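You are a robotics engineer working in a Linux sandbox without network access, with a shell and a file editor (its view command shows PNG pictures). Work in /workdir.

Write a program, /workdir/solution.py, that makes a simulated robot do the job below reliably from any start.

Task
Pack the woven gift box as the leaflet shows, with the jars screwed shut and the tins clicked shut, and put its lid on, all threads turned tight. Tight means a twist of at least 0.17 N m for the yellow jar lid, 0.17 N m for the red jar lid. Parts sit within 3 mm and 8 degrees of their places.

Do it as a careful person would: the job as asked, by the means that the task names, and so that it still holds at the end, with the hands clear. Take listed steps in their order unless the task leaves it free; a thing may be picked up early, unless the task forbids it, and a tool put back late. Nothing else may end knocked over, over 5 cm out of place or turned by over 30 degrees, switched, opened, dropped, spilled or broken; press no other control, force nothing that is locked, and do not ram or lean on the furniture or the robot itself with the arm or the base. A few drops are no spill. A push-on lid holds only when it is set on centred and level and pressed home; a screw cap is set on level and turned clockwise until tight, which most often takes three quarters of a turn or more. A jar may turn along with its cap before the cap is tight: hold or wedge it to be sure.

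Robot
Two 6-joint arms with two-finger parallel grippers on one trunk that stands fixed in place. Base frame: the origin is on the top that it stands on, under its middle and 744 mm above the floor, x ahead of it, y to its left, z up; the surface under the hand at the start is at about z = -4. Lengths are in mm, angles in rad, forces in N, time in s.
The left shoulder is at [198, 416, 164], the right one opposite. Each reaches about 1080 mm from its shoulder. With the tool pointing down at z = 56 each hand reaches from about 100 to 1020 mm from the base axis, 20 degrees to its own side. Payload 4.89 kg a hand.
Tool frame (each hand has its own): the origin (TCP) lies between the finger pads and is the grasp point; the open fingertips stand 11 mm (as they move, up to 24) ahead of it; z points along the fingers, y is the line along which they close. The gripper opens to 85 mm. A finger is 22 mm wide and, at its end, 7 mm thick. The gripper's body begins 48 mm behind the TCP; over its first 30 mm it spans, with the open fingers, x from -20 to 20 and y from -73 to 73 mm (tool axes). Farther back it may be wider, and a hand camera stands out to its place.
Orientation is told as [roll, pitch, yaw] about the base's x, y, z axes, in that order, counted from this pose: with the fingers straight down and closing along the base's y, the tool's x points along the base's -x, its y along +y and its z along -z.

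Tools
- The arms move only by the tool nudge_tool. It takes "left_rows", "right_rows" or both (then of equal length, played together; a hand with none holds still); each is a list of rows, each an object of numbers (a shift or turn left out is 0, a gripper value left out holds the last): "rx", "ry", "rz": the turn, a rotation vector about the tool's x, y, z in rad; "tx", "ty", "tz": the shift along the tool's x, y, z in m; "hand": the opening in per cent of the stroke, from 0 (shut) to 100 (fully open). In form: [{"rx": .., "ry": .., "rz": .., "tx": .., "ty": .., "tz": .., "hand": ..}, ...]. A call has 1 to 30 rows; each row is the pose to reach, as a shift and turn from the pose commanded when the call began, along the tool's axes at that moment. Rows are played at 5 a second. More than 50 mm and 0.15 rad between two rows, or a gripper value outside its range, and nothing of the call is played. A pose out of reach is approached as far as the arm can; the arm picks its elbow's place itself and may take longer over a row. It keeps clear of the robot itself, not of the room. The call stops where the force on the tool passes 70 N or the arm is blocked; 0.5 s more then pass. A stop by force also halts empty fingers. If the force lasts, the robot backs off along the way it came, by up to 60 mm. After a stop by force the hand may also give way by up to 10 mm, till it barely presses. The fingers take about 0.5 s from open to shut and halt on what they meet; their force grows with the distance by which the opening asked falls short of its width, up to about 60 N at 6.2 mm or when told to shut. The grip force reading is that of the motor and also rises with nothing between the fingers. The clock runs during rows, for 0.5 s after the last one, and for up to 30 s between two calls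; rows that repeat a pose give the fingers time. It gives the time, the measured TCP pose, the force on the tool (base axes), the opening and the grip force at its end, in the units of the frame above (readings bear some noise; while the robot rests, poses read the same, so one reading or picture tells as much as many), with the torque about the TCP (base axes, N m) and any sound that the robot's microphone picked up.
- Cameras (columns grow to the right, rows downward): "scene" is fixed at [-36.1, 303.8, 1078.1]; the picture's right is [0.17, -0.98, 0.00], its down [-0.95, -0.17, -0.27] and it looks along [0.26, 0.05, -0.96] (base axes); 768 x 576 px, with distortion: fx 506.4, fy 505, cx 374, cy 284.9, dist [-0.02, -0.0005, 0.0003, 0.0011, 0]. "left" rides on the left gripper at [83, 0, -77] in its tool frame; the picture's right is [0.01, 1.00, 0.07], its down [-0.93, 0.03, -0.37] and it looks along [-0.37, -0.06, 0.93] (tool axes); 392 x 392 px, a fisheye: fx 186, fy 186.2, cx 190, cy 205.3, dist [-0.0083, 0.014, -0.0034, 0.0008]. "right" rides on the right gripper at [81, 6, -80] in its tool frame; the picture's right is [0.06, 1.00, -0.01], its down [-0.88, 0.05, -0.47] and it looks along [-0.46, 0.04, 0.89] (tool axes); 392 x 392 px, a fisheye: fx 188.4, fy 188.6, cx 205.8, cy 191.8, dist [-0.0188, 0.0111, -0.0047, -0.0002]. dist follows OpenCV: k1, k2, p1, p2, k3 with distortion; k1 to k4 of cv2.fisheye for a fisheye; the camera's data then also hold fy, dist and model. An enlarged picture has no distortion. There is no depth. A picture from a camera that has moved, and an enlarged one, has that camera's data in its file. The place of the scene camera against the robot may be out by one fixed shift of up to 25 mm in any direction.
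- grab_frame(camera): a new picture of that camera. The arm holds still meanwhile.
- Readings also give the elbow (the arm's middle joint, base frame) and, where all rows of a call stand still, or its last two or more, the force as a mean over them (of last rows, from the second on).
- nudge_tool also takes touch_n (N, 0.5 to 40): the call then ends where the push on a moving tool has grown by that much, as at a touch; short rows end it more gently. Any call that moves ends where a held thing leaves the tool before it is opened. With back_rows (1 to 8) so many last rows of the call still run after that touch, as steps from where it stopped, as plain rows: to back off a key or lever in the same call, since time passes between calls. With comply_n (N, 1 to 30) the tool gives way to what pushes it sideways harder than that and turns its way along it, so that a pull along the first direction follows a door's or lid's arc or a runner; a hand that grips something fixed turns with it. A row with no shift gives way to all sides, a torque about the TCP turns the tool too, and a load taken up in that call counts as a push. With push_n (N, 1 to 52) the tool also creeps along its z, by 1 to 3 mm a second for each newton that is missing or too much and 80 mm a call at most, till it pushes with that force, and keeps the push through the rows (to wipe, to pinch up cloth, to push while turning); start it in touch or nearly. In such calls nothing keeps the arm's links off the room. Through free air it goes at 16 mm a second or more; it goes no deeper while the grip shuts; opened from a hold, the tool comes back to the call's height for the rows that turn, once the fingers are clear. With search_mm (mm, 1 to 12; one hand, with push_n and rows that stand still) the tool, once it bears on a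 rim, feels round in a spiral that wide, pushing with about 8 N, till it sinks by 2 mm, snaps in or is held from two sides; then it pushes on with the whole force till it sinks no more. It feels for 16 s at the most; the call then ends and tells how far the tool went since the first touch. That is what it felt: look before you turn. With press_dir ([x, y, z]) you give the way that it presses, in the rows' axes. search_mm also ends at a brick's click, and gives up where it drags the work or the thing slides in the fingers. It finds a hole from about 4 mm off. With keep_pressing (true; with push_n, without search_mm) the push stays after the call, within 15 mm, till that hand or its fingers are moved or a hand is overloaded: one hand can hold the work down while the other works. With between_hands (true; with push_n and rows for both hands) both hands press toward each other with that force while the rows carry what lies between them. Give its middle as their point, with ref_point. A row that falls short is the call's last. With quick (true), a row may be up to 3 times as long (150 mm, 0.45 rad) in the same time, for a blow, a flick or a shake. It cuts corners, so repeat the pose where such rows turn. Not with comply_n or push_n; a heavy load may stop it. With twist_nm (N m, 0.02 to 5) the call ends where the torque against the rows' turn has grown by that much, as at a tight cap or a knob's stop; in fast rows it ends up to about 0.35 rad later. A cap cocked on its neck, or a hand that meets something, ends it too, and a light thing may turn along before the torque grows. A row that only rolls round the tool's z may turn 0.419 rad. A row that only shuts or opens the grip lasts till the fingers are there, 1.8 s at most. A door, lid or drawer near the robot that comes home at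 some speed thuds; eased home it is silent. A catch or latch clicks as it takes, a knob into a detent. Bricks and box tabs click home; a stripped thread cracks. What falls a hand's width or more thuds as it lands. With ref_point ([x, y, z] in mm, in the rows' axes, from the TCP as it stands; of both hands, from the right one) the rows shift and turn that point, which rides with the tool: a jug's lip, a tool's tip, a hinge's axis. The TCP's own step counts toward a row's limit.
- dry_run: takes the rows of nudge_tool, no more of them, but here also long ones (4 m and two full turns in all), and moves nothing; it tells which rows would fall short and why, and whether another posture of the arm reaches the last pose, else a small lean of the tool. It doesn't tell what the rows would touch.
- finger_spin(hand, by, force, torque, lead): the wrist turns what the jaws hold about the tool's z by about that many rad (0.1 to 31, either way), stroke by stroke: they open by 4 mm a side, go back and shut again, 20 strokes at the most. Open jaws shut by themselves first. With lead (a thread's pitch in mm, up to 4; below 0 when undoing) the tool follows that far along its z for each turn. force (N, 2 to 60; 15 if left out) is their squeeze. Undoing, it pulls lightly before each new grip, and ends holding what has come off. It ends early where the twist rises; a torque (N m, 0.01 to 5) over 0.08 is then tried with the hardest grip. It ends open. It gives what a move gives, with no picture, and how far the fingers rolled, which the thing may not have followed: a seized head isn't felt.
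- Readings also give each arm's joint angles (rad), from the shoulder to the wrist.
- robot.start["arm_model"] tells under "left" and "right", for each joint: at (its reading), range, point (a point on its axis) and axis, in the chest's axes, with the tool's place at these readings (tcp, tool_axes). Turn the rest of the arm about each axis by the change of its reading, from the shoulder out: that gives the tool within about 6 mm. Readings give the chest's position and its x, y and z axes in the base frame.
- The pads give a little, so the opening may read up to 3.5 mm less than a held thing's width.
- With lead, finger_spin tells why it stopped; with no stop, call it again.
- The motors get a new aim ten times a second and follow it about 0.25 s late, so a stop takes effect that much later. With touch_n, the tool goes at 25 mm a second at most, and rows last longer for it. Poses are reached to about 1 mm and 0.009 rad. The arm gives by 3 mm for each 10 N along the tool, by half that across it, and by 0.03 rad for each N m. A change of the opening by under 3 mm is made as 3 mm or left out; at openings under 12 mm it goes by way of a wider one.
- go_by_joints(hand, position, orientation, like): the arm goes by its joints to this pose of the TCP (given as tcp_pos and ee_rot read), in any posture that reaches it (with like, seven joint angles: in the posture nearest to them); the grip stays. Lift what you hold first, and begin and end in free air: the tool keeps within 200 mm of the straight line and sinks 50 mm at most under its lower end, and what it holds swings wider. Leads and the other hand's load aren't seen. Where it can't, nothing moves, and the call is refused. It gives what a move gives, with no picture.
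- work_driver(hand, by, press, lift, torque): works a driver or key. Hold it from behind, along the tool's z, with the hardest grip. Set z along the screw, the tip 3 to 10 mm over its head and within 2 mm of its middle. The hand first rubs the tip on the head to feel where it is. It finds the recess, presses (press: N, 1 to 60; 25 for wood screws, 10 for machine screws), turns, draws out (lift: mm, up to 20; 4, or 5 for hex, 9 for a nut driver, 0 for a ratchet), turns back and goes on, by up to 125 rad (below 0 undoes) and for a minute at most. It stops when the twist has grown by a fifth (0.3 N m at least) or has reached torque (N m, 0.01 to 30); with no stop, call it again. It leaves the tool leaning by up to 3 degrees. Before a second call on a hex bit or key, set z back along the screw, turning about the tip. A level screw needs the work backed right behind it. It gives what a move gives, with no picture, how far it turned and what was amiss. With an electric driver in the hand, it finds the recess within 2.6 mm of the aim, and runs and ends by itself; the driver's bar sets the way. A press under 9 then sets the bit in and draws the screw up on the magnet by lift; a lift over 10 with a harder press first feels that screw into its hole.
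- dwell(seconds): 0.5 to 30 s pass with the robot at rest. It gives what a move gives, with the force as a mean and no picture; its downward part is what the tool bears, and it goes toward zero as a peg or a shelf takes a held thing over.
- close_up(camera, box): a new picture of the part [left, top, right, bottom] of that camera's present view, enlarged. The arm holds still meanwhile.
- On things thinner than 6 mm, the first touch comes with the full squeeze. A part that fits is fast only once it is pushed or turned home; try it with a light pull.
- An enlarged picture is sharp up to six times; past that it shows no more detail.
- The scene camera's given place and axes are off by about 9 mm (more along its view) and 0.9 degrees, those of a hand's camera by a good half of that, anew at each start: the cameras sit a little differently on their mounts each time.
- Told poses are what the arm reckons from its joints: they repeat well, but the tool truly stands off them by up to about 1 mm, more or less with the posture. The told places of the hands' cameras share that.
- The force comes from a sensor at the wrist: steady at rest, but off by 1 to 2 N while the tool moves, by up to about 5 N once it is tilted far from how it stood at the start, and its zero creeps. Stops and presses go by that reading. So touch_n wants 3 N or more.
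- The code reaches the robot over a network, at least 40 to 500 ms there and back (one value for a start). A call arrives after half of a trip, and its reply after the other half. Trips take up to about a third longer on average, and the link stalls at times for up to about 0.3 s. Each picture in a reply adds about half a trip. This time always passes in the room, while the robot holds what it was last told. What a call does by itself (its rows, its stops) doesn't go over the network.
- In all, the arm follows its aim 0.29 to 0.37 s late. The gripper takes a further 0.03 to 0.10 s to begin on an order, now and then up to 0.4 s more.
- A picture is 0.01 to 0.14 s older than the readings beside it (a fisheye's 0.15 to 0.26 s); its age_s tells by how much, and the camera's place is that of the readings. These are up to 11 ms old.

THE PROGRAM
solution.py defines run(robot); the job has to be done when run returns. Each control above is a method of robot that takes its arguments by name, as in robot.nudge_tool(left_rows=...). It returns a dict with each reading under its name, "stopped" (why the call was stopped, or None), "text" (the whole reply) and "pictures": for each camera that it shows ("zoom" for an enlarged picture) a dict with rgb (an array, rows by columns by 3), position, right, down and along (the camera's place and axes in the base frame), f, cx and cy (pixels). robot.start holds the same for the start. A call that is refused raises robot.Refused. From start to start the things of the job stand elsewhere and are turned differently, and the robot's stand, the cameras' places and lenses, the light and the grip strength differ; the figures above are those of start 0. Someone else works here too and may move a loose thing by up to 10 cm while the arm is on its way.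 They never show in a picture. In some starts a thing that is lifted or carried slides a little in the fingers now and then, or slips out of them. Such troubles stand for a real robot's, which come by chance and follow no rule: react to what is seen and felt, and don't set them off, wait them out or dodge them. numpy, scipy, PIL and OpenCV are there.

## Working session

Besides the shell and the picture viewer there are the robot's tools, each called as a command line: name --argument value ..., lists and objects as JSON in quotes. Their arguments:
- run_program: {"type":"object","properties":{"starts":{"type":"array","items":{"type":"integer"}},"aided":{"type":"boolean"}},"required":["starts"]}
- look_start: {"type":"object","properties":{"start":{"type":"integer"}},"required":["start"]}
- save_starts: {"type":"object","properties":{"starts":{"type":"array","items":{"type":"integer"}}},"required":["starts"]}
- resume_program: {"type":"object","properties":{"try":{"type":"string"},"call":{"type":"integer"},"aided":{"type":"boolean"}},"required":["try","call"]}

Start 0 reads:
clock: 0.0
left_tcp_pos: [210.0, 1059.5, 223.1]
left_ee_rot: [0.0, 0.0, 0.0]
left_contact_force: [0.0, 0.0, 0.0]
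left_ft_torque: [0.0, 0.0, 0.0]
left_grip_width: 85.1
left_gripper_force: 0.0
left_joint angles: [-1.546, 1.0, 0.0, 0.387, 4.529, -1.571, 1.597]
left_elbow: [75.8, 777.1, 394.0]
right_tcp_pos: [384.8, 55.6, 337.1]
right_ee_rot: [0.0, 0.0, 0.0]
right_contact_force: [0.0, 0.0, 0.0]
right_ft_torque: [0.0, 0.0, 0.0]
right_grip_width: 85.1
right_gripper_force: 0.1
right_joint angles: [0.737, 0.161, 0.0, 1.421, 1.581, 1.571, 0.738]
right_elbow: [106.0, -369.0, 584.1]
chest position: [-0.1, 0.0, 164.0]
chest axes: [[1.0, 0.0, 0.0], [0.0, 1.0, 0.0], [0.0, 0.0, 1.0]]
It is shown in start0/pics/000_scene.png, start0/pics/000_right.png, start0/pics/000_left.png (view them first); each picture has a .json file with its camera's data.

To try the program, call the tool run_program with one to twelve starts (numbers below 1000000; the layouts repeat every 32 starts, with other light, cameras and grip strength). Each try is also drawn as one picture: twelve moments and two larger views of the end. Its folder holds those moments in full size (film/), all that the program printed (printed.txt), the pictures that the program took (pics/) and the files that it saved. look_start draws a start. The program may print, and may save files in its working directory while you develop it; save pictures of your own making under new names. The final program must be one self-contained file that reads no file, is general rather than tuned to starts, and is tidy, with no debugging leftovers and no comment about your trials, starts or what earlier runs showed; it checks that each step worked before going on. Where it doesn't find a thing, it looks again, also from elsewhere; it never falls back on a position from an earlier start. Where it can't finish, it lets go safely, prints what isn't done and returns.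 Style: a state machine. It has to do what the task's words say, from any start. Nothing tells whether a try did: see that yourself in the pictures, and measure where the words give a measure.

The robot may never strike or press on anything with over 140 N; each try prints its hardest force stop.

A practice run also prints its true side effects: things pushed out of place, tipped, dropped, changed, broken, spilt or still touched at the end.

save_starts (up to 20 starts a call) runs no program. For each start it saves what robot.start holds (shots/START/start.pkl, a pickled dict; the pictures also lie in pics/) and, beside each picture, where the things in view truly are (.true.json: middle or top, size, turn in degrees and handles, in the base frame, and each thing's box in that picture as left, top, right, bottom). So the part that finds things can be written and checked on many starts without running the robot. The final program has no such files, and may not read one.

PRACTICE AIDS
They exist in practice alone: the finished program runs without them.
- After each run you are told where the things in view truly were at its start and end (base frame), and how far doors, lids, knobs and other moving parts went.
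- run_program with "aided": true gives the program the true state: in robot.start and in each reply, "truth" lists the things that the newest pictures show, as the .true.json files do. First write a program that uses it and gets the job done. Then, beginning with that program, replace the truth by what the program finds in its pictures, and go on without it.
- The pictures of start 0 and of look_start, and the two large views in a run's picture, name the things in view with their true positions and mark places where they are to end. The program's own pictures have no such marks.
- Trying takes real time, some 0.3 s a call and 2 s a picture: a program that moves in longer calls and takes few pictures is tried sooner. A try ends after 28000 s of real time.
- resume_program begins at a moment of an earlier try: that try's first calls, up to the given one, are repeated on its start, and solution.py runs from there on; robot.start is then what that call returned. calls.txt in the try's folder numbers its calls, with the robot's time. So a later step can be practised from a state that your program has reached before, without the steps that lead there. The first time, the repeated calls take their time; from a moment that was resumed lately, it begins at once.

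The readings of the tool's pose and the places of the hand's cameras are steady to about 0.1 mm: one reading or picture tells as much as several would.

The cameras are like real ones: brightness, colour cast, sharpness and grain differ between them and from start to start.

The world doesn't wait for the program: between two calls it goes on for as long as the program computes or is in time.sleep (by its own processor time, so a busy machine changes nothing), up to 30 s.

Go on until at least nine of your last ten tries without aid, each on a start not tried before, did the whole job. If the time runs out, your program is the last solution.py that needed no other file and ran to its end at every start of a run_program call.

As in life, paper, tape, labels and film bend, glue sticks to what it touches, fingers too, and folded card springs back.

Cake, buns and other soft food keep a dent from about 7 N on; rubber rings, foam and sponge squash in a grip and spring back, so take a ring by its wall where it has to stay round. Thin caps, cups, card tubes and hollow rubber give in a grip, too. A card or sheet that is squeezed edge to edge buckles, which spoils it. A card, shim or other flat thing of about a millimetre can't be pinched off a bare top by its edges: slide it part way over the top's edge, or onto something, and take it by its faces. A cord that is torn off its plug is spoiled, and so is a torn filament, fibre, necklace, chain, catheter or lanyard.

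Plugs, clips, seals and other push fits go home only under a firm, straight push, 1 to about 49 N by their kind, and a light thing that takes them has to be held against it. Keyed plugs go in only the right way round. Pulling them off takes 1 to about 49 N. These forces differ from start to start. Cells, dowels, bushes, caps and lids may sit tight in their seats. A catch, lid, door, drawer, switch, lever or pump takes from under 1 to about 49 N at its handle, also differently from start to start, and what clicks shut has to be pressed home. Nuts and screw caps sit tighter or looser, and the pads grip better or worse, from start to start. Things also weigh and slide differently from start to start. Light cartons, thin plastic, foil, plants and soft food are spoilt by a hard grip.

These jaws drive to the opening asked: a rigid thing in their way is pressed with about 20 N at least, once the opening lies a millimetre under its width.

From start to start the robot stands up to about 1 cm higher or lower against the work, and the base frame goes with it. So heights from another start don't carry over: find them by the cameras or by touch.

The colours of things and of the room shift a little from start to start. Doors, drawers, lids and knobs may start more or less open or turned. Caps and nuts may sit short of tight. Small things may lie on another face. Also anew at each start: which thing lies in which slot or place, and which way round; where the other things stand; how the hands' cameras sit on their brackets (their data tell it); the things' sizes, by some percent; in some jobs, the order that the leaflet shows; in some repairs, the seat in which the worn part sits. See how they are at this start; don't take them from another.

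```bash
cd /workdir && ls -laR . | head -50 && cat start0/pics/*.json; nproc; free -g; python3 -c "import cv2, numpy, scipy; print(cv2.__version__, numpy.__version__, scipy.__version__)"
```

```text
.:
total 16
drwxr-xr-x  4 agent agent 4096 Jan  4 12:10 .
drwxr-xr-x 22 root  root  4096 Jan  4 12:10 ..
drwxr-xr-x  2 agent agent 4096 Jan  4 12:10 pics
drwxr-xr-x  3 agent agent 4096 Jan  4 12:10 start0

./pics:
total 8
drwxr-xr-x 2 agent agent 4096 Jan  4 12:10 .
drwxr-xr-x 4 agent agent 4096 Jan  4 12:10 ..

./start0:
total 12
drwxr-xr-x 3 agent agent 4096 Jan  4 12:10 .
drwxr-xr-x 4 agent agent 4096 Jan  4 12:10 ..
drwxr-xr-x 2 agent agent 4096 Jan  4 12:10 pics

./start0/pics:
total 1104
drwxr-xr-x 2 agent agent   4096 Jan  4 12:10 .
drwxr-xr-x 3 agent agent   4096 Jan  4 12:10 ..
-rw-r--r-- 1 agent agent    274 Jan  1  1970 000_left.json
-rw-r--r-- 1 agent agent 202908 Jan  1  1970 000_left.png
-rw-r--r-- 1 agent agent    272 Jan  1  1970 000_right.json
-rw-r--r-- 1 agent agent 212374 Jan  1  1970 000_right.png
-rw-r--r-- 1 agent agent    273 Jan  1  1970 000_scene.json
-rw-r--r-- 1 agent agent 691062 Jan  1  1970 000_scene.png
{"position": [127.7, 1060.6, 300.6], "right": [-0.0078, 0.9978, -0.0653], "down": [0.9301, 0.0311, 0.3659], "along": [0.3672, -0.0579, -0.9284], "f": 186.0, "cx": 190.0, "cy": 205.3, "fy": 186.2, "dist": [-0.0083, 0.014, -0.0034, 0.0008], "model": "fisheye", "age_s": 0.216}{"position": [302.8, 62.9, 416.2], "right": [-0.0568, 0.9983, 0.0103], "down": [0.8845, 0.0456, 0.4644], "along": [0.4632, 0.0355, -0.8856], "f": 188.4, "cx": 205.8, "cy": 191.8, "fy": 188.6, "dist": [-0.0188, 0.0111, -0.0047, -0.0002], "model": "fisheye", "age_s": 0.208}{"position": [-36.1, 303.8, 1078.1], "right": [0.1734, -0.9848, 0.0], "down": [-0.9491, -0.1671, -0.2671],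 "along": [0.2631, 0.0463, -0.9637], "f": 506.4, "cx": 374.0, "cy": 284.9, "fy": 505.0, "dist": [-0.02, -0.0005, 0.0003, 0.0011, 0], "model": "radial", "age_s": 0.036}2
               total        used        free      shared  buff/cache   available
Mem:               3           0           3           0           0           3
Swap:              0           0           0
4.12.0 2.3.5 1.16.1
```

View /workdir/start0/pics/000_scene.png

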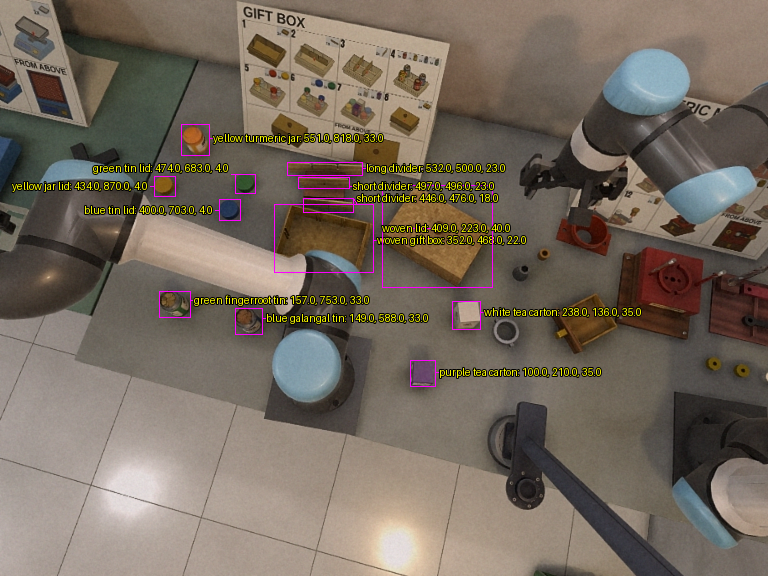

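View /workdir/start0/pics/000_right.png

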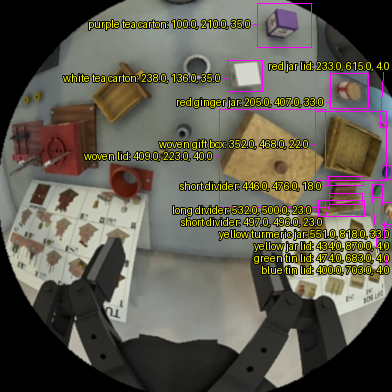

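View /workdir/start0/pics/000_left.png

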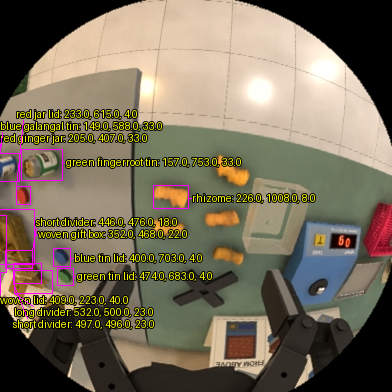

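save_starts --starts '[0,1,2,3,4,5,6,7,8,9,10,11,12,13,14,15]'

```text
shots/0: start.pkl, pics/000_scene.true.json, pics/000_right.true.json, pics/000_left.true.json
shots/1: start.pkl, pics/000_scene.true.json, pics/000_right.true.json, pics/000_left.true.json
shots/2: start.pkl, pics/000_scene.true.json, pics/000_right.true.json, pics/000_left.true.json
shots/3: start.pkl, pics/000_scene.true.json, pics/000_right.true.json, pics/000_left.true.json
shots/4: start.pkl, pics/000_scene.true.json, pics/000_right.true.json, pics/000_left.true.json
shots/5: start.pkl, pics/000_scene.true.json, pics/000_right.true.json, pics/000_left.true.json
shots/6: start.pkl, pics/000_scene.true.json, pics/000_right.true.json, pics/000_left.true.json
shots/7: start.pkl, pics/000_scene.true.json, pics/000_right.true.json, pics/000_left.true.json
shots/8: start.pkl, pics/000_scene.true.json, pics/000_right.true.json, pics/000_left.true.json
shots/9: start.pkl, pics/000_scene.true.json, pics/000_right.true.json, pics/000_left.true.json
shots/10: start.pkl, pics/000_scene.true.json, pics/000_right.true.json, pics/000_left.true.json
shots/11: start.pkl, pics/000_scene.true.json, pics/000_right.true.json, pics/000_left.true.json
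shots/12: start.pkl, pics/000_scene.true.json, pics/000_right.true.json, pics/000_left.true.json
shots/13: start.pkl, pics/000_scene.true.json, pics/000_right.true.json, pics/000_left.true.json
shots/14: start.pkl, pics/000_scene.true.json, pics/000_right.true.json, pics/000_left.true.json
shots/15: start.pkl, pics/000_scene.true.json, pics/000_right.true.json, pics/000_left.true.json
```

look_start --start 1

```text
clock: 0.0
left_tcp_pos: [428.9, 453.2, 329.1]
left_ee_rot: [0.0, -0.002, -0.004]
left_contact_force: [0.0, 0.0, 0.0]
left_ft_torque: [0.0, 0.0, 0.0]
left_grip_width: 85.0
left_gripper_force: 0.0
left_joint angles: [-0.461, -0.353, 0.0, 1.904, 1.552, 1.571, -0.464]
left_elbow: [-68.0, 348.0, 562.9]
right_tcp_pos: [386.5, 37.3, 306.5]
right_ee_rot: [0.0, 0.0, 0.0]
right_contact_force: [0.0, 0.0, 0.0]
right_ft_torque: [0.0, 0.0, 0.0]
right_grip_width: 85.0
right_gripper_force: 0.0
right_joint angles: [0.71, 0.131, 0.0, 1.534, 1.665, 1.571, 0.71]
right_elbow: [97.0, -379.0, 584.9]
chest position: [0.0, 0.0, 164.1]
chest axes: [[1.0, -0.0002, 0.0], [0.0002, 1.0, 0.0], [0.0, 0.0, 1.0]]
pictures: runs/002_start1/pics/000_scene.png, runs/002_start1/pics/000_right.png, runs/002_start1/pics/000_left.png
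```

```bash
cd /workdir && cat shots/0/pics/000_scene.true.json; echo; echo; cat shots/1/pics/000_left.true.json; echo; python3 -c "
import pickle
d=pickle.load(open('shots/0/start.pkl','rb'))
for k,v in d.items():
    if k=='pictures':
        for c,p in v.items(): print(c,{a:(b if a!='rgb' else b.shape) for a,b in p.items()})
    else: print(k,repr(v))
"; ls shots/0/pics
```

```text
{"time_s": 0.0, "things": [{"name": "woven gift box", "centre": [352.0, 468.0, 22.0], "size": [195.0, 136.0, 52.0], "yaw": -94.0, "tilt": 0, "foot_top_z": [-4.0, 48.0], "box": [274, 204, 373, 272]}, {"name": "woven lid", "centre": [409.0, 223.0, 40.0], "size": [196.0, 137.0, 87.0], "yaw": -113.0, "tilt": 0, "foot_top_z": [-4.0, 83.0], "box": [382, 185, 492, 287]}, {"name": "long divider", "centre": [532.0, 500.0, 23.0], "size": [172.0, 3.0, 44.0], "yaw": 97.0, "tilt": 0, "foot_top_z": [1.0, 45.0], "box": [287, 162, 362, 175]}, {"name": "short divider", "centre": [446.0, 476.0, 18.0], "size": [113.0, 3.0, 44.0], "yaw": 94.0, "tilt": 0, "foot_top_z": [-4.0, 40.0], "box": [303, 198, 353, 212]}, {"name": "short divider", "centre": [497.0, 496.0, 23.0], "size": [113.0, 3.0, 44.0], "yaw": 97.0, "tilt": 0, "foot_top_z": [1.0, 45.0], "box": [298, 177, 349, 188]}, {"name": "yellow turmeric jar", "centre": [551.0, 818.0, 33.0], "size": [46.0, 46.0, 75.0], "yaw": -80.0, "tilt": 0, "foot_top_z": [-4.0, 71.0], "box": [181, 124, 209, 155]}, {"name": "red ginger jar", "centre": [205.0, 407.0, 33.0], "size": [46.0, 46.0, 75.0], "yaw": -174.0, "tilt": 0, "foot_top_z": [-4.0, 71.0]}, {"name": "green fingerroot tin", "centre": [157.0, 753.0, 33.0], "size": [44.0, 44.0, 75.0], "yaw": 148.0, "tilt": 0, "foot_top_z": [-4.0, 71.0], "box": [159, 291, 190, 317]}, {"name": "blue galangal tin", "centre": [149.0, 588.0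, 33.0], "size": [44.0, 44.0, 75.0], "yaw": 19.0, "tilt": 0, "foot_top_z": [-4.0, 71.0], "box": [235, 308, 262, 334]}, {"name": "purple tea carton", "centre": [100.0, 210.0, 35.0], "size": [41.0, 41.0, 78.0], "yaw": 96.0, "tilt": 0, "foot_top_z": [-4.0, 74.0], "box": [410, 360, 435, 386]}, {"name": "white tea carton", "centre": [238.0, 136.0, 35.0], "size": [41.0, 41.0, 78.0], "yaw": 104.0, "tilt": 0, "foot_top_z": [-4.0, 74.0], "box": [452, 301, 480, 329]}, {"name": "yellow jar lid", "centre": [434.0, 870.0, 4.0], "size": [42.0, 42.0, 16.0], "yaw": -114.0, "tilt": 0, "foot_top_z": [-4.0, 12.0], "box": [154, 176, 175, 196]}, {"name": "red jar lid", "centre": [233.0, 615.0, 4.0], "size": [42.0, 42.0, 16.0], "yaw": 148.0, "tilt": 0, "foot_top_z": [-4.0, 12.0]}, {"name": "green tin lid", "centre": [474.0, 683.0, 4.0], "size": [44.0, 44.0, 16.0], "yaw": -93.0, "tilt": 0, "foot_top_z": [-4.0, 12.0], "box": [235, 174, 255, 193]}, {"name": "blue tin lid", "centre": [400.0, 703.0, 4.0], "size": [44.0, 44.0, 16.0], "yaw": 153.0, "tilt": 0, "foot_top_z": [-4.0, 12.0], "box": [219, 199, 240, 220]}, {"name": "rhizome", "centre": [226.0, 1008.0, 8.0], "size": [57.0, 33.0, 25.0], "yaw": 79.0, "tilt": 24, "foot_top_z": [-12.0, 28.0]}]}

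{"time_s": 0.0, "things": [{"name": "woven gift box", "centre": [288.0, 92.0, 20.0], "size": [178.0, 124.0, 47.0], "yaw": -90.0, "tilt": 0, "foot_top_z": [-4.0, 43.0], "box": [13, 50, 97, 138]}, {"name": "woven lid", "centre": [379.0, -220.0, 36.0], "size": [179.0, 125.0, 79.0], "yaw": -88.0, "tilt": 0, "foot_top_z": [-4.0, 75.0], "box": [-9, 105, 24, 164]}, {"name": "long divider", "centre": [481.0, 78.0, 21.0], "size": [157.0, 3.0, 40.0], "yaw": 85.0, "tilt": 0, "foot_top_z": [1.0, 40.0], "box": [24, 160, 72, 182]}, {"name": "short divider", "centre": [417.0, 84.0, 21.0], "size": [103.0, 3.0, 40.0], "yaw": 85.0, "tilt": 0, "foot_top_z": [1.0, 40.0], "box": [28, 137, 65, 157]}, {"name": "short divider", "centre": [449.0, 81.0, 21.0], "size": [103.0, 3.0, 40.0], "yaw": 85.0, "tilt": 0, "foot_top_z": [1.0, 40.0], "box": [29, 150, 64, 169]}, {"name": "yellow turmeric jar", "centre": [413.0, 318.0, 30.0], "size": [42.0, 42.0, 68.0], "yaw": 138.0, "tilt": 0, "foot_top_z": [-4.0, 64.0], "box": [111, 133, 141, 159]}, {"name": "red ginger jar", "centre": [321.0, 435.0, 30.0], "size": [42.0, 42.0, 68.0], "yaw": 138.0, "tilt": 0, "foot_top_z": [-4.0, 64.0], "box": [179, 89, 205, 113]}, {"name": "green fingerroot tin", "centre": [234.0, 415.0, 30.0], "size": [40.0, 40.0, 68.0], "yaw": -148.0, "tilt": 0, "foot_top_z": [-4.0, 64.0], "box": [172, 44, 198, 71]}, {"name": "blue galangal tin", "centre": [373.0, -55.0, 30.0], "size": [40.0, 40.0, 68.0], "yaw": -145.0, "tilt": 0, "foot_top_z": [-4.0, 64.0], "box": [4, 120, 29, 147]}, {"name": "white tea carton", "centre": [211.0, 245.0, 31.0], "size": [38.0, 38.0, 71.0], "yaw": -87.0, "tilt": 0, "foot_top_z": [-4.0, 67.0], "box": [78, 32, 128, 73]}, {"name": "purple tea carton", "centre": [123.0, -10.0, 31.0], "size": [38.0, 38.0, 71.0],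 "yaw": 63.0, "tilt": 0, "foot_top_z": [-4.0, 67.0], "box": [16, 23, 66, 76]}, {"name": "yellow jar lid", "centre": [160.0, 166.0, 3.0], "size": [39.0, 39.0, 14.0], "yaw": -64.0, "tilt": 0, "foot_top_z": [-4.0, 10.0], "box": [73, 31, 99, 55]}, {"name": "red jar lid", "centre": [466.0, 376.0, 3.0], "size": [39.0, 39.0, 14.0], "yaw": -145.0, "tilt": 0, "foot_top_z": [-4.0, 10.0], "box": [146, 160, 166, 181]}, {"name": "green tin lid", "centre": [412.0, 245.0, 3.0], "size": [40.0, 40.0, 14.0], "yaw": 170.0, "tilt": 0, "foot_top_z": [-4.0, 10.0], "box": [90, 132, 111, 153]}, {"name": "blue tin lid", "centre": [444.0, 449.0, 3.0], "size": [40.0, 40.0, 14.0], "yaw": -25.0, "tilt": 0, "foot_top_z": [-4.0, 10.0], "box": [183, 154, 203, 175]}, {"name": "slotted holder", "centre": [449.0, 81.0, 5.0], "size": [85.0, 87.0, 18.0], "yaw": -95.0, "tilt": 0, "foot_top_z": [-4.0, 14.0], "box": [34, 134, 66, 175]}]}
stopped None
text 'clock: 0.0\nleft_tcp_pos: [210.0, 1059.5, 223.1]\nleft_ee_rot: [0.0, 0.0, 0.0]\nleft_contact_force: [0.0, 0.0, 0.0]\nleft_ft_torque: [0.0, 0.0, 0.0]\nleft_grip_width: 85.1\nleft_gripper_force: 0.0\nleft_joint angles: [-1.546, 1.0, 0.0, 0.387, 4.529, -1.571, 1.597]\nleft_elbow: [75.8, 777.1, 394.0]\nright_tcp_pos: [384.8, 55.6, 337.1]\nright_ee_rot: [0.0, 0.0, 0.0]\nright_contact_force: [0.0, 0.0, 0.0]\nright_ft_torque: [0.0, 0.0, 0.0]\nright_grip_width: 85.1\nright_gripper_force: 0.1\nright_joint angles: [0.737, 0.161, 0.0, 1.421, 1.581, 1.571, 0.738]\nright_elbow: [106.0, -369.0, 584.1]\nchest position: [-0.1, 0.0, 164.0]\nchest axes: [[1.0, 0.0, 0.0], [0.0, 1.0, 0.0], [0.0, 0.0, 1.0]]'
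clock 0.0
left_tcp_pos [210.0, 1059.5, 223.1]
left_ee_rot [0.0, 0.0, 0.0]
left_contact_force [0.0, 0.0, 0.0]
left_ft_torque [0.0, 0.0, 0.0]
left_grip_width 85.1
left_gripper_force 0.0
left_joint angles [-1.546, 1.0, 0.0, 0.387, 4.529, -1.571, 1.597]
left_elbow [75.8, 777.1, 394.0]
right_tcp_pos [384.8, 55.6, 337.1]
right_ee_rot [0.0, 0.0, 0.0]
right_contact_force [0.0, 0.0, 0.0]
right_ft_torque [0.0, 0.0, 0.0]
right_grip_width 85.1
right_gripper_force 0.1
right_joint angles [0.737, 0.161, 0.0, 1.421, 1.581, 1.571, 0.738]
right_elbow [106.0, -369.0, 584.1]
chest position [-0.1, 0.0, 164.0]
chest axes [[1.0, 0.0, 0.0], [0.0, 1.0, 0.0], [0.0, 0.0, 1.0]]
scene {'position': array([ -36.1,  303.8, 1078.1]), 'right': array([ 0.1734, -0.9848,  0.    ]), 'down': array([-0.9491, -0.1671, -0.2671]), 'along': array([ 0.2631,  0.0463, -0.9637]), 'f': 506.4, 'cx': 374.0, 'cy': 284.9, 'fy': 505.0, 'dist': array([-0.02  , -0.0005,  0.0003,  0.0011,  0.    ]), 'model': 'radial', 'age_s': 0.036, 'rgb': (576, 768, 3)}
right {'position': array([302.8,  62.9, 416.2]), 'right': array([-0.0568,  0.9983,  0.0103]), 'down': array([0.8845, 0.0456, 0.4644]), 'along': array([ 0.4632,  0.0355, -0.8856]), 'f': 188.4, 'cx': 205.8, 'cy': 191.8, 'fy': 188.6, 'dist': array([-0.0188,  0.0111, -0.0047, -0.0002]), 'model': 'fisheye', 'age_s': 0.208, 'rgb': (392, 392, 3)}
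left {'position': array([ 127.7, 1060.6,  300.6]), 'right': array([-0.0078,  0.9978, -0.0653]), 'down': array([0.9301, 0.0311, 0.3659]), 'along': array([ 0.3672, -0.0579, -0.9284]), 'f': 186.0, 'cx': 190.0, 'cy': 205.3, 'fy': 186.2, 'dist': array([-0.0083,  0.014 , -0.0034,  0.0008]), 'model': 'fisheye', 'age_s': 0.216, 'rgb': (392, 392, 3)}
arm_model {'left': {'at': [-1.54549, 1.00007, 0.0, 0.38746, 4.52895, -1.5708, 1.59628], 'range': [[-2.96706, 2.96706], [-1.65806, 1.95477], [0.0, 0.0], [0.03491, 2.86234], [-1.15192, 4.76475], [-2.96706, 2.96706], [-3.05433, 3.05433]], 'point': [[60.0, 420.0, 0.0], [198.0, 416.5, 0.0], [198.0, 416.5, 0.0], [76.0, 777.3, 229.7], [85.8, 1162.6, 301.1], [212.7, 1159.4, 301.1], [210.2, 1059.5, 201.1]], 'axis': [[0.0, 0.0, -1.0], [-0.9997, 0.0253, 0.0], [0.0, 0.0, 0.0], [-0.9997, 0.0253, 0.0], [0.9997, -0.0253, 0.0], [-0.0253, -0.9997, 0.0002], [-0.0001, 0.0002, 1.0]], 'slides': [False, False, False, False, False, False, False], 'tcp': [210.2, 1059.4, 59.1], 'tool_axes': [[-1.0, -0.0002, -0.0001], [-0.0002, 1.0, -0.0002], [0.0001, -0.0002, -1.0]]}, 'right': {'at': [0.73688, 0.16127, 0.0, 1.42035, 1.58197, 1.57097, 0.73758], 'range': [[-2.96706, 2.96706], [-1.65806, 1.95477], [0.0, 0.0], [0.03491, 2.86234], [-1.15192, 4.76475], [-2.96706, 2.96706], [-3.05433, 3.05433]], 'point': [[60.0, -420.0, 0.0], [-32.7, -317.8, 0.0], [-32.7, -317.8, 0.0], [105.9, -368.9, 419.5], [396.2, -105.6, 415.3], [310.8, -11.5, 415.3], [384.9, 55.7, 315.3]], 'axis': [[0.0, 0.0, 1.0], [-0.6719, 0.7406, 0.0], [0.0, 0.0, 0.0], [-0.6719, 0.7406, 0.0], [0.6719, -0.7406, 0.0], [-0.7406, -0.6719, -0.0002], [0.0002, 0.0001, -1.0]], 'slides': [False, False, False, False, False, False, False], 'tcp': [384.9, 55.7, 173.2], 'tool_axes': [[-1.0, 0.0008, -0.0002], [0.0008, 1.0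, 0.0001], [0.0002, 0.0001, -1.0]]}}
000_left.json
000_left.png
000_left.true.json
000_right.json
000_right.png
000_right.true.json
000_scene.json
000_scene.png
000_scene.true.json
```

View /workdir/runs/002_start1/pics/000_scene.png

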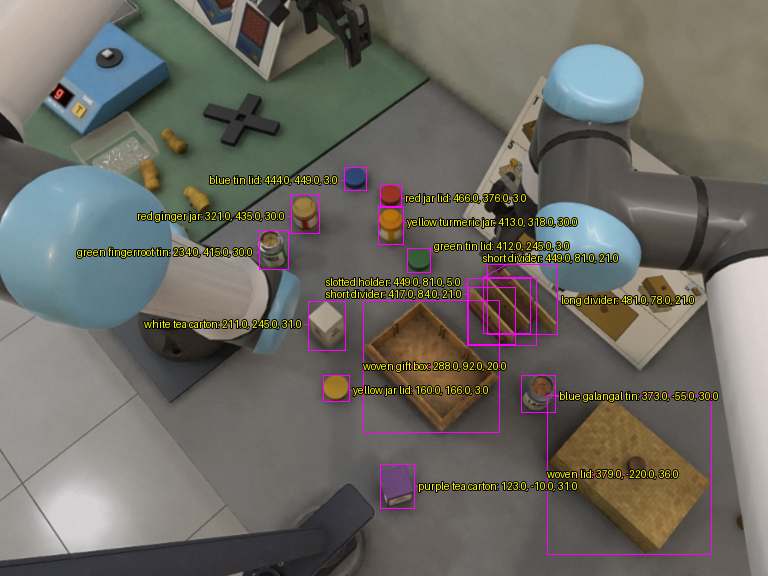

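View /workdir/runs/002_start1/pics/000_left.png

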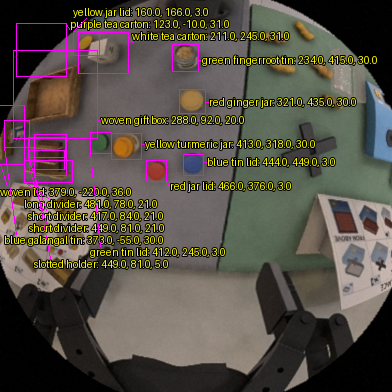

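save_starts --starts '[16,17,18,19,20,21,22,23,24,25,26,27,28,29,30,31]'

```text
shots/16: start.pkl, pics/000_scene.true.json, pics/000_right.true.json, pics/000_left.true.json
shots/17: start.pkl, pics/000_scene.true.json, pics/000_right.true.json, pics/000_left.true.json
shots/18: start.pkl, pics/000_scene.true.json, pics/000_right.true.json, pics/000_left.true.json
shots/19: start.pkl, pics/000_scene.true.json, pics/000_right.true.json, pics/000_left.true.json
shots/20: start.pkl, pics/000_scene.true.json, pics/000_right.true.json, pics/000_left.true.json
shots/21: start.pkl, pics/000_scene.true.json, pics/000_right.true.json, pics/000_left.true.json
shots/22: start.pkl, pics/000_scene.true.json, pics/000_right.true.json, pics/000_left.true.json
shots/23: start.pkl, pics/000_scene.true.json, pics/000_right.true.json, pics/000_left.true.json
shots/24: start.pkl, pics/000_scene.true.json, pics/000_right.true.json, pics/000_left.true.json
shots/25: start.pkl, pics/000_scene.true.json, pics/000_right.true.json, pics/000_left.true.json
shots/26: start.pkl, pics/000_scene.true.json, pics/000_right.true.json, pics/000_left.true.json
shots/27: start.pkl, pics/000_scene.true.json, pics/000_right.true.json, pics/000_left.true.json
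shots/28: start.pkl, pics/000_scene.true.json, pics/000_right.true.json, pics/000_left.true.json
shots/29: start.pkl, pics/000_scene.true.json, pics/000_right.true.json, pics/000_left.true.json
shots/30: start.pkl, pics/000_scene.true.json, pics/000_right.true.json, pics/000_left.true.json
shots/31: start.pkl, pics/000_scene.true.json, pics/000_right.true.json, pics/000_left.true.json
```

```bash
cd /workdir && mkdir -p dev v && cat > dev/mont.py <<'EOF'
import pickle, numpy as np, cv2, sys
for g in range(4):
    ims=[]
    for s in range(g*8,g*8+8):
        d=pickle.load(open(f'shots/{s}/start.pkl','rb'))
        im=d['pictures']['scene']['rgb'][:,:,::-1].copy()
        im=cv2.resize(im,(512,384),interpolation=cv2.INTER_AREA)
        cv2.putText(im,str(s),(5,25),0,0.9,(0,0,255),2)
        ims.append(im)
    ims.append(np.zeros_like(ims[0]))
    cv2.imwrite(f'v/m{g}.png',np.vstack([np.hstack(ims[i*3:i*3+3]) for i in range(3)]))
EOF
python3 dev/mont.py; python3 -c "
import pickle,json,numpy as np
for s in range(32):
    d=pickle.load(open(f'shots/{s}/start.pkl','rb'))
    T={}
    for c in ['scene','left','right']:
        for t in json.load(open(f'shots/{s}/pics/000_{c}.true.json'))['things']:
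            T.setdefault(t['name'],t)
    p=d['pictures']['scene']
    b=T['woven gift box'];l=T['woven lid'];ld=T['long divider']
    print(s,p['position'],round(p['f']),np.round(p['along'],2),'L',d['left_tcp_pos'],'R',d['right_tcp_pos'],'box',b['centre'],b['size'],b['yaw'],b['foot_top_z'],'lid',l['centre'][:2],l['yaw'],'div',ld['centre'][:2],ld['yaw'])
"
```

```text
0 [ -36.1  303.8 1078.1] 506 [ 0.26  0.05 -0.96] L [210.0, 1059.5, 223.1] R [384.8, 55.6, 337.1] box [352.0, 468.0, 22.0] [195.0, 136.0, 52.0] -94.0 [-4.0, 48.0] lid [409.0, 223.0] -113.0 div [532.0, 500.0] 97.0
1 [   3.7 -137.6  995.4] 661 [ 0.32  0.34 -0.88] L [428.9, 453.2, 329.1] R [386.5, 37.3, 306.5] box [288.0, 92.0, 20.0] [178.0, 124.0, 47.0] -90.0 [-4.0, 43.0] lid [379.0, -220.0] -88.0 div [481.0, 78.0] 85.0
2 [  89.6   -2.  1045. ] 553 [ 0.23 -0.01 -0.97] L [623.2, 280.5, 301.4] R [538.4, -157.9, 302.4] box [327.0, -1.0, 14.0] [178.0, 124.0, 47.0] -100.0 [-10.0, 38.0] lid [383.0, -301.0] 64.0 div [484.0, -45.0] 90.0
3 [104.2 103.2 997.5] 590 [ 0.27  0.04 -0.96] L [432.5, 441.3, 352.9] R [610.6, -72.3, 265.1] box [301.0, 50.0, 23.0] [181.0, 126.0, 48.0] -80.0 [-1.0, 47.0] lid [362.0, -205.0] 95.0 div [453.0, 98.0] 99.0
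4 [ -24.   220.7 1042.5] 766 [ 0.38 -0.09 -0.92] L [384.7, 491.4, 314.3] R [473.4, 31.3, 246.5] box [280.0, 16.0, 19.0] [193.0, 134.0, 51.0] 14.0 [-7.0, 45.0] lid [508.0, -268.0] 6.0 div [499.0, 31.0] 86.0
5 [-720.9 2259.1  814.7] 736 [ 0.42 -0.86 -0.3 ] L [204.3, 794.7, 345.2] R [560.6, 10.1, 303.2] box [322.0, 206.0, 23.0] [188.0, 131.0, 50.0] -94.0 [-2.0, 48.0] lid [541.0, -96.0] 162.0 div [514.0, 262.0] 85.0
6 [ 123.9   76.  1061. ] 669 [ 0.24  0.02 -0.97] L [455.4, 473.6, 283.2] R [560.2, 12.1, 303.9] box [340.0, 31.0, 25.0] [191.0, 133.0, 51.0] -88.0 [-1.0, 50.0] lid [269.0, -240.0] -59.0 div [514.0, 39.0] 86.0
7 [ 27.7 -35.2 996.7] 659 [ 0.34  0.07 -0.94] L [511.7, 418.1, 300.9] R [602.7, -126.2, 287.9] box [286.0, 31.0, 16.0] [177.0, 123.0, 47.0] -93.0 [-8.0, 39.0] lid [291.0, -288.0] 8.0 div [449.0, 66.0] 95.0
8 [  53.4 -208.7 1013.4] 563 [ 0.2   0.39 -0.9 ] L [423.1, 529.2, 246.4] R [474.1, 23.6, 314.1] box [254.0, 81.0, 17.0] [175.0, 122.0, 47.0] -84.0 [-6.0, 40.0] lid [283.0, -164.0] 96.0 div [440.0, 93.0] 103.0
9 [  77.1 -156.1 1070.8] 524 [ 0.19  0.41 -0.89] L [463.8, 583.7, 352.5] R [469.9, 69.0, 247.4] box [290.0, 68.0, 23.0] [180.0, 125.0, 48.0] -97.0 [-1.0, 47.0] lid [369.0, -144.0] -96.0 div [474.0, 137.0] 90.0
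10 [   9.6 -127.1 1066.6] 494 [ 0.31  0.13 -0.94] L [553.2, 400.5, 347.3] R [543.9, -139.9, 280.9] box [290.0, 59.0, 22.0] [190.0, 132.0, 50.0] 32.0 [-3.0, 47.0] lid [471.0, -242.0] 101.0 div [500.0, 84.0] 95.0
11 [ 127.1  128.6 1018.5] 657 [ 0.23  0.02 -0.97] L [523.2, 458.6, 311.1] R [473.9, -33.4, 350.5] box [337.0, 45.0, 21.0] [185.0, 129.0, 49.0] -95.0 [-4.0, 45.0] lid [331.0, -216.0] 177.0 div [511.0, 80.0] 91.0
12 [  58.4 -242.   909.8] 782 [ 0.16  0.49 -0.86] L [207.4, 916.1, 291.9] R [472.1, 49.0, 264.2] box [310.0, 225.0, 17.0] [196.0, 136.0, 52.0] -88.0 [-9.0, 43.0] lid [305.0, -12.0] -81.0 div [480.0, 259.0] 86.0
13 [  52.8  -65.5 1109.6] 534 [ 0.15  0.08 -0.99] L [307.9, 737.6, 345.0] R [559.9, -35.7, 318.9] box [219.0, 133.0, 23.0] [194.0, 135.0, 52.0] 0.0 [-2.0, 49.0] lid [423.0, -128.0] -88.0 div [456.0, 105.0] 97.0
14 [ -14.8 -198.7  802.1] 751 [ 0.42  0.52 -0.74] L [345.4, 498.4, 331.0] R [472.4, 48.5, 271.2] box [355.0, 309.0, 17.0] [186.0, 129.0, 49.0] -89.0 [-8.0, 41.0] lid [377.0, 66.0] -57.0 div [518.0, 358.0] 95.0
15 [ -98.3  138.5 1409.2] 751 [ 0.23 -0.02 -0.97] L [412.1, 618.1, 318.8] R [473.6, 32.4, 250.0] box [308.0, 78.0, 22.0] [185.0, 129.0, 49.0] -87.0 [-3.0, 46.0] lid [371.0, -157.0] -87.0 div [480.0, 78.0] 98.0
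16 [ 109.9  494.9 1001.6] 722 [ 0.16 -0.34 -0.93] L [441.9, 663.0, 323.4] R [386.6, 37.2, 322.3] box [344.0, 145.0, 15.0] [177.0, 123.0, 47.0] -99.0 [-8.0, 39.0] lid [365.0, -77.0] -104.0 div [512.0, 124.0] 89.0
17 [  72.1 -677.9  657.3] 716 [ 0.23  0.72 -0.65] L [476.6, 491.7, 253.9] R [474.2, -26.6, 300.4] box [256.0, 48.0, 20.0] [189.0, 132.0, 50.0] -78.0 [-5.0, 45.0] lid [442.0, -137.0] 103.0 div [486.0, 240.0] 98.0
18 [  80.8  -28.1 1067.5] 507 [ 0.23  0.   -0.97] L [507.2, 465.8, 264.9] R [558.3, -54.9, 298.1] box [288.0, 37.0, 17.0] [194.0, 135.0, 52.0] 98.0 [-9.0, 43.0] lid [378.0, -291.0] -97.0 div [480.0, -18.0] 89.0
19 [  44.1  -75.8 1029.3] 555 [ 0.3   0.09 -0.95] L [592.2, 365.1, 258.8] R [648.5, -145.4, 246.7] box [212.0, -38.0, 22.0] [189.0, 132.0, 50.0] 85.0 [-3.0, 47.0] lid [432.0, -258.0] 70.0 div [407.0, -24.0] 119.0
20 [  60.3 -100.4 1089.7] 635 [ 0.3   0.22 -0.93] L [514.3, 579.5, 238.1] R [474.5, 14.1, 266.5] box [246.0, 39.0, 14.0] [180.0, 125.0, 48.0] 108.0 [-10.0, 38.0] lid [423.0, -298.0] 168.0 div [446.0, -79.0] 67.0
21 [ -27.3 -129.4  964.5] 648 [ 0.35  0.13 -0.93] L [526.1, 195.2, 252.5] R [580.2, -257.6, 321.5] box [271.0, 20.0, 18.0] [202.0, 140.0, 54.0] -90.0 [-8.0, 45.0] lid [377.0, -248.0] -97.0 div [449.0, 5.0] 93.0
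22 [-148.7 1061.5  989.6] 751 [ 0.38 -0.58 -0.72] L [547.5, 573.3, 335.5] R [473.6, 30.0, 239.0] box [298.0, 137.0, 14.0] [175.0, 122.0, 47.0] -78.0 [-9.0, 37.0] lid [307.0, -124.0] -150.0 div [475.0, 96.0] 76.0
23 [  21.9 -735.2  524.5] 768 [ 0.41  0.81 -0.42] L [510.7, 544.0, 287.7] R [385.8, 43.9, 335.1] box [313.0, -4.0, 21.0] [185.0, 129.0, 49.0] -81.0 [-4.0, 46.0] lid [490.0, -232.0] 176.0 div [469.0, 102.0] 106.0
24 [  38.6  -91.  1121.3] 490 [ 0.23  0.22 -0.95] L [551.7, 582.7, 283.7] R [474.8, 8.9, 262.2] box [326.0, 90.0, 23.0] [187.0, 130.0, 50.0] -91.0 [-2.0, 48.0] lid [386.0, -246.0] -92.0 div [495.0, -13.0] 93.0
25 [  78.4  -23.  1095.7] 521 [ 0.15  0.05 -0.99] L [473.2, 425.3, 335.2] R [474.8, 9.3, 279.3] box [215.0, 17.0, 24.0] [186.0, 130.0, 50.0] 128.0 [-1.0, 49.0] lid [458.0, -206.0] -90.0 div [483.0, 103.0] -83.0
26 [  39.3 -121.2  992.8] 748 [ 0.33  0.17 -0.93] L [387.0, 482.6, 250.0] R [474.4, -10.7, 341.1] box [362.0, 114.0, 16.0] [185.0, 129.0, 49.0] 84.0 [-8.0, 41.0] lid [409.0, -214.0] -76.0 div [539.0, 68.0] 90.0
27 [   3.9    6.4 1143.6] 407 [ 0.29  0.12 -0.95] L [332.7, 731.5, 356.3] R [559.3, -45.3, 341.8] box [176.0, 92.0, 26.0] [203.0, 141.0, 54.0] -173.0 [-1.0, 53.0] lid [425.0, -169.0] -94.0 div [477.0, 129.0] 82.0
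28 [ -64.8  -58.5 1007.9] 724 [ 0.41  0.11 -0.91] L [458.6, 498.7, 267.1] R [388.2, 9.2, 341.3] box [349.0, 32.0, 23.0] [175.0, 122.0, 47.0] -98.0 [0.0, 46.0] lid [338.0, -267.0] -96.0 div [521.0, 38.0] 80.0
29 [  75.1 -108.3  986.4] 532 [ 0.22  0.23 -0.95] L [446.7, 339.5, 317.5] R [556.0, -74.6, 239.1] box [259.0, 68.0, 16.0] [191.0, 133.0, 51.0] -89.0 [-9.0, 41.0] lid [371.0, -151.0] -92.0 div [440.0, 69.0] 92.0
30 [ 208.3 -747.4  528.6] 690 [ 0.16  0.87 -0.46] L [637.8, 423.5, 320.2] R [578.9, -134.5, 278.6] box [313.0, 83.0, 21.0] [201.0, 140.0, 53.0] -85.0 [-6.0, 48.0] lid [459.0, -139.0] -88.0 div [502.0, 82.0] 100.0
31 [   7.    -9.5 1001.6] 622 [ 0.33  0.13 -0.93] L [470.9, 543.6, 251.1] R [473.7, 24.0, 250.1] box [261.0, 28.0, 20.0] [181.0, 126.0, 48.0] -87.0 [-4.0, 44.0] lid [337.0, -155.0] 7.0 div [419.0, 154.0] 108.0
```

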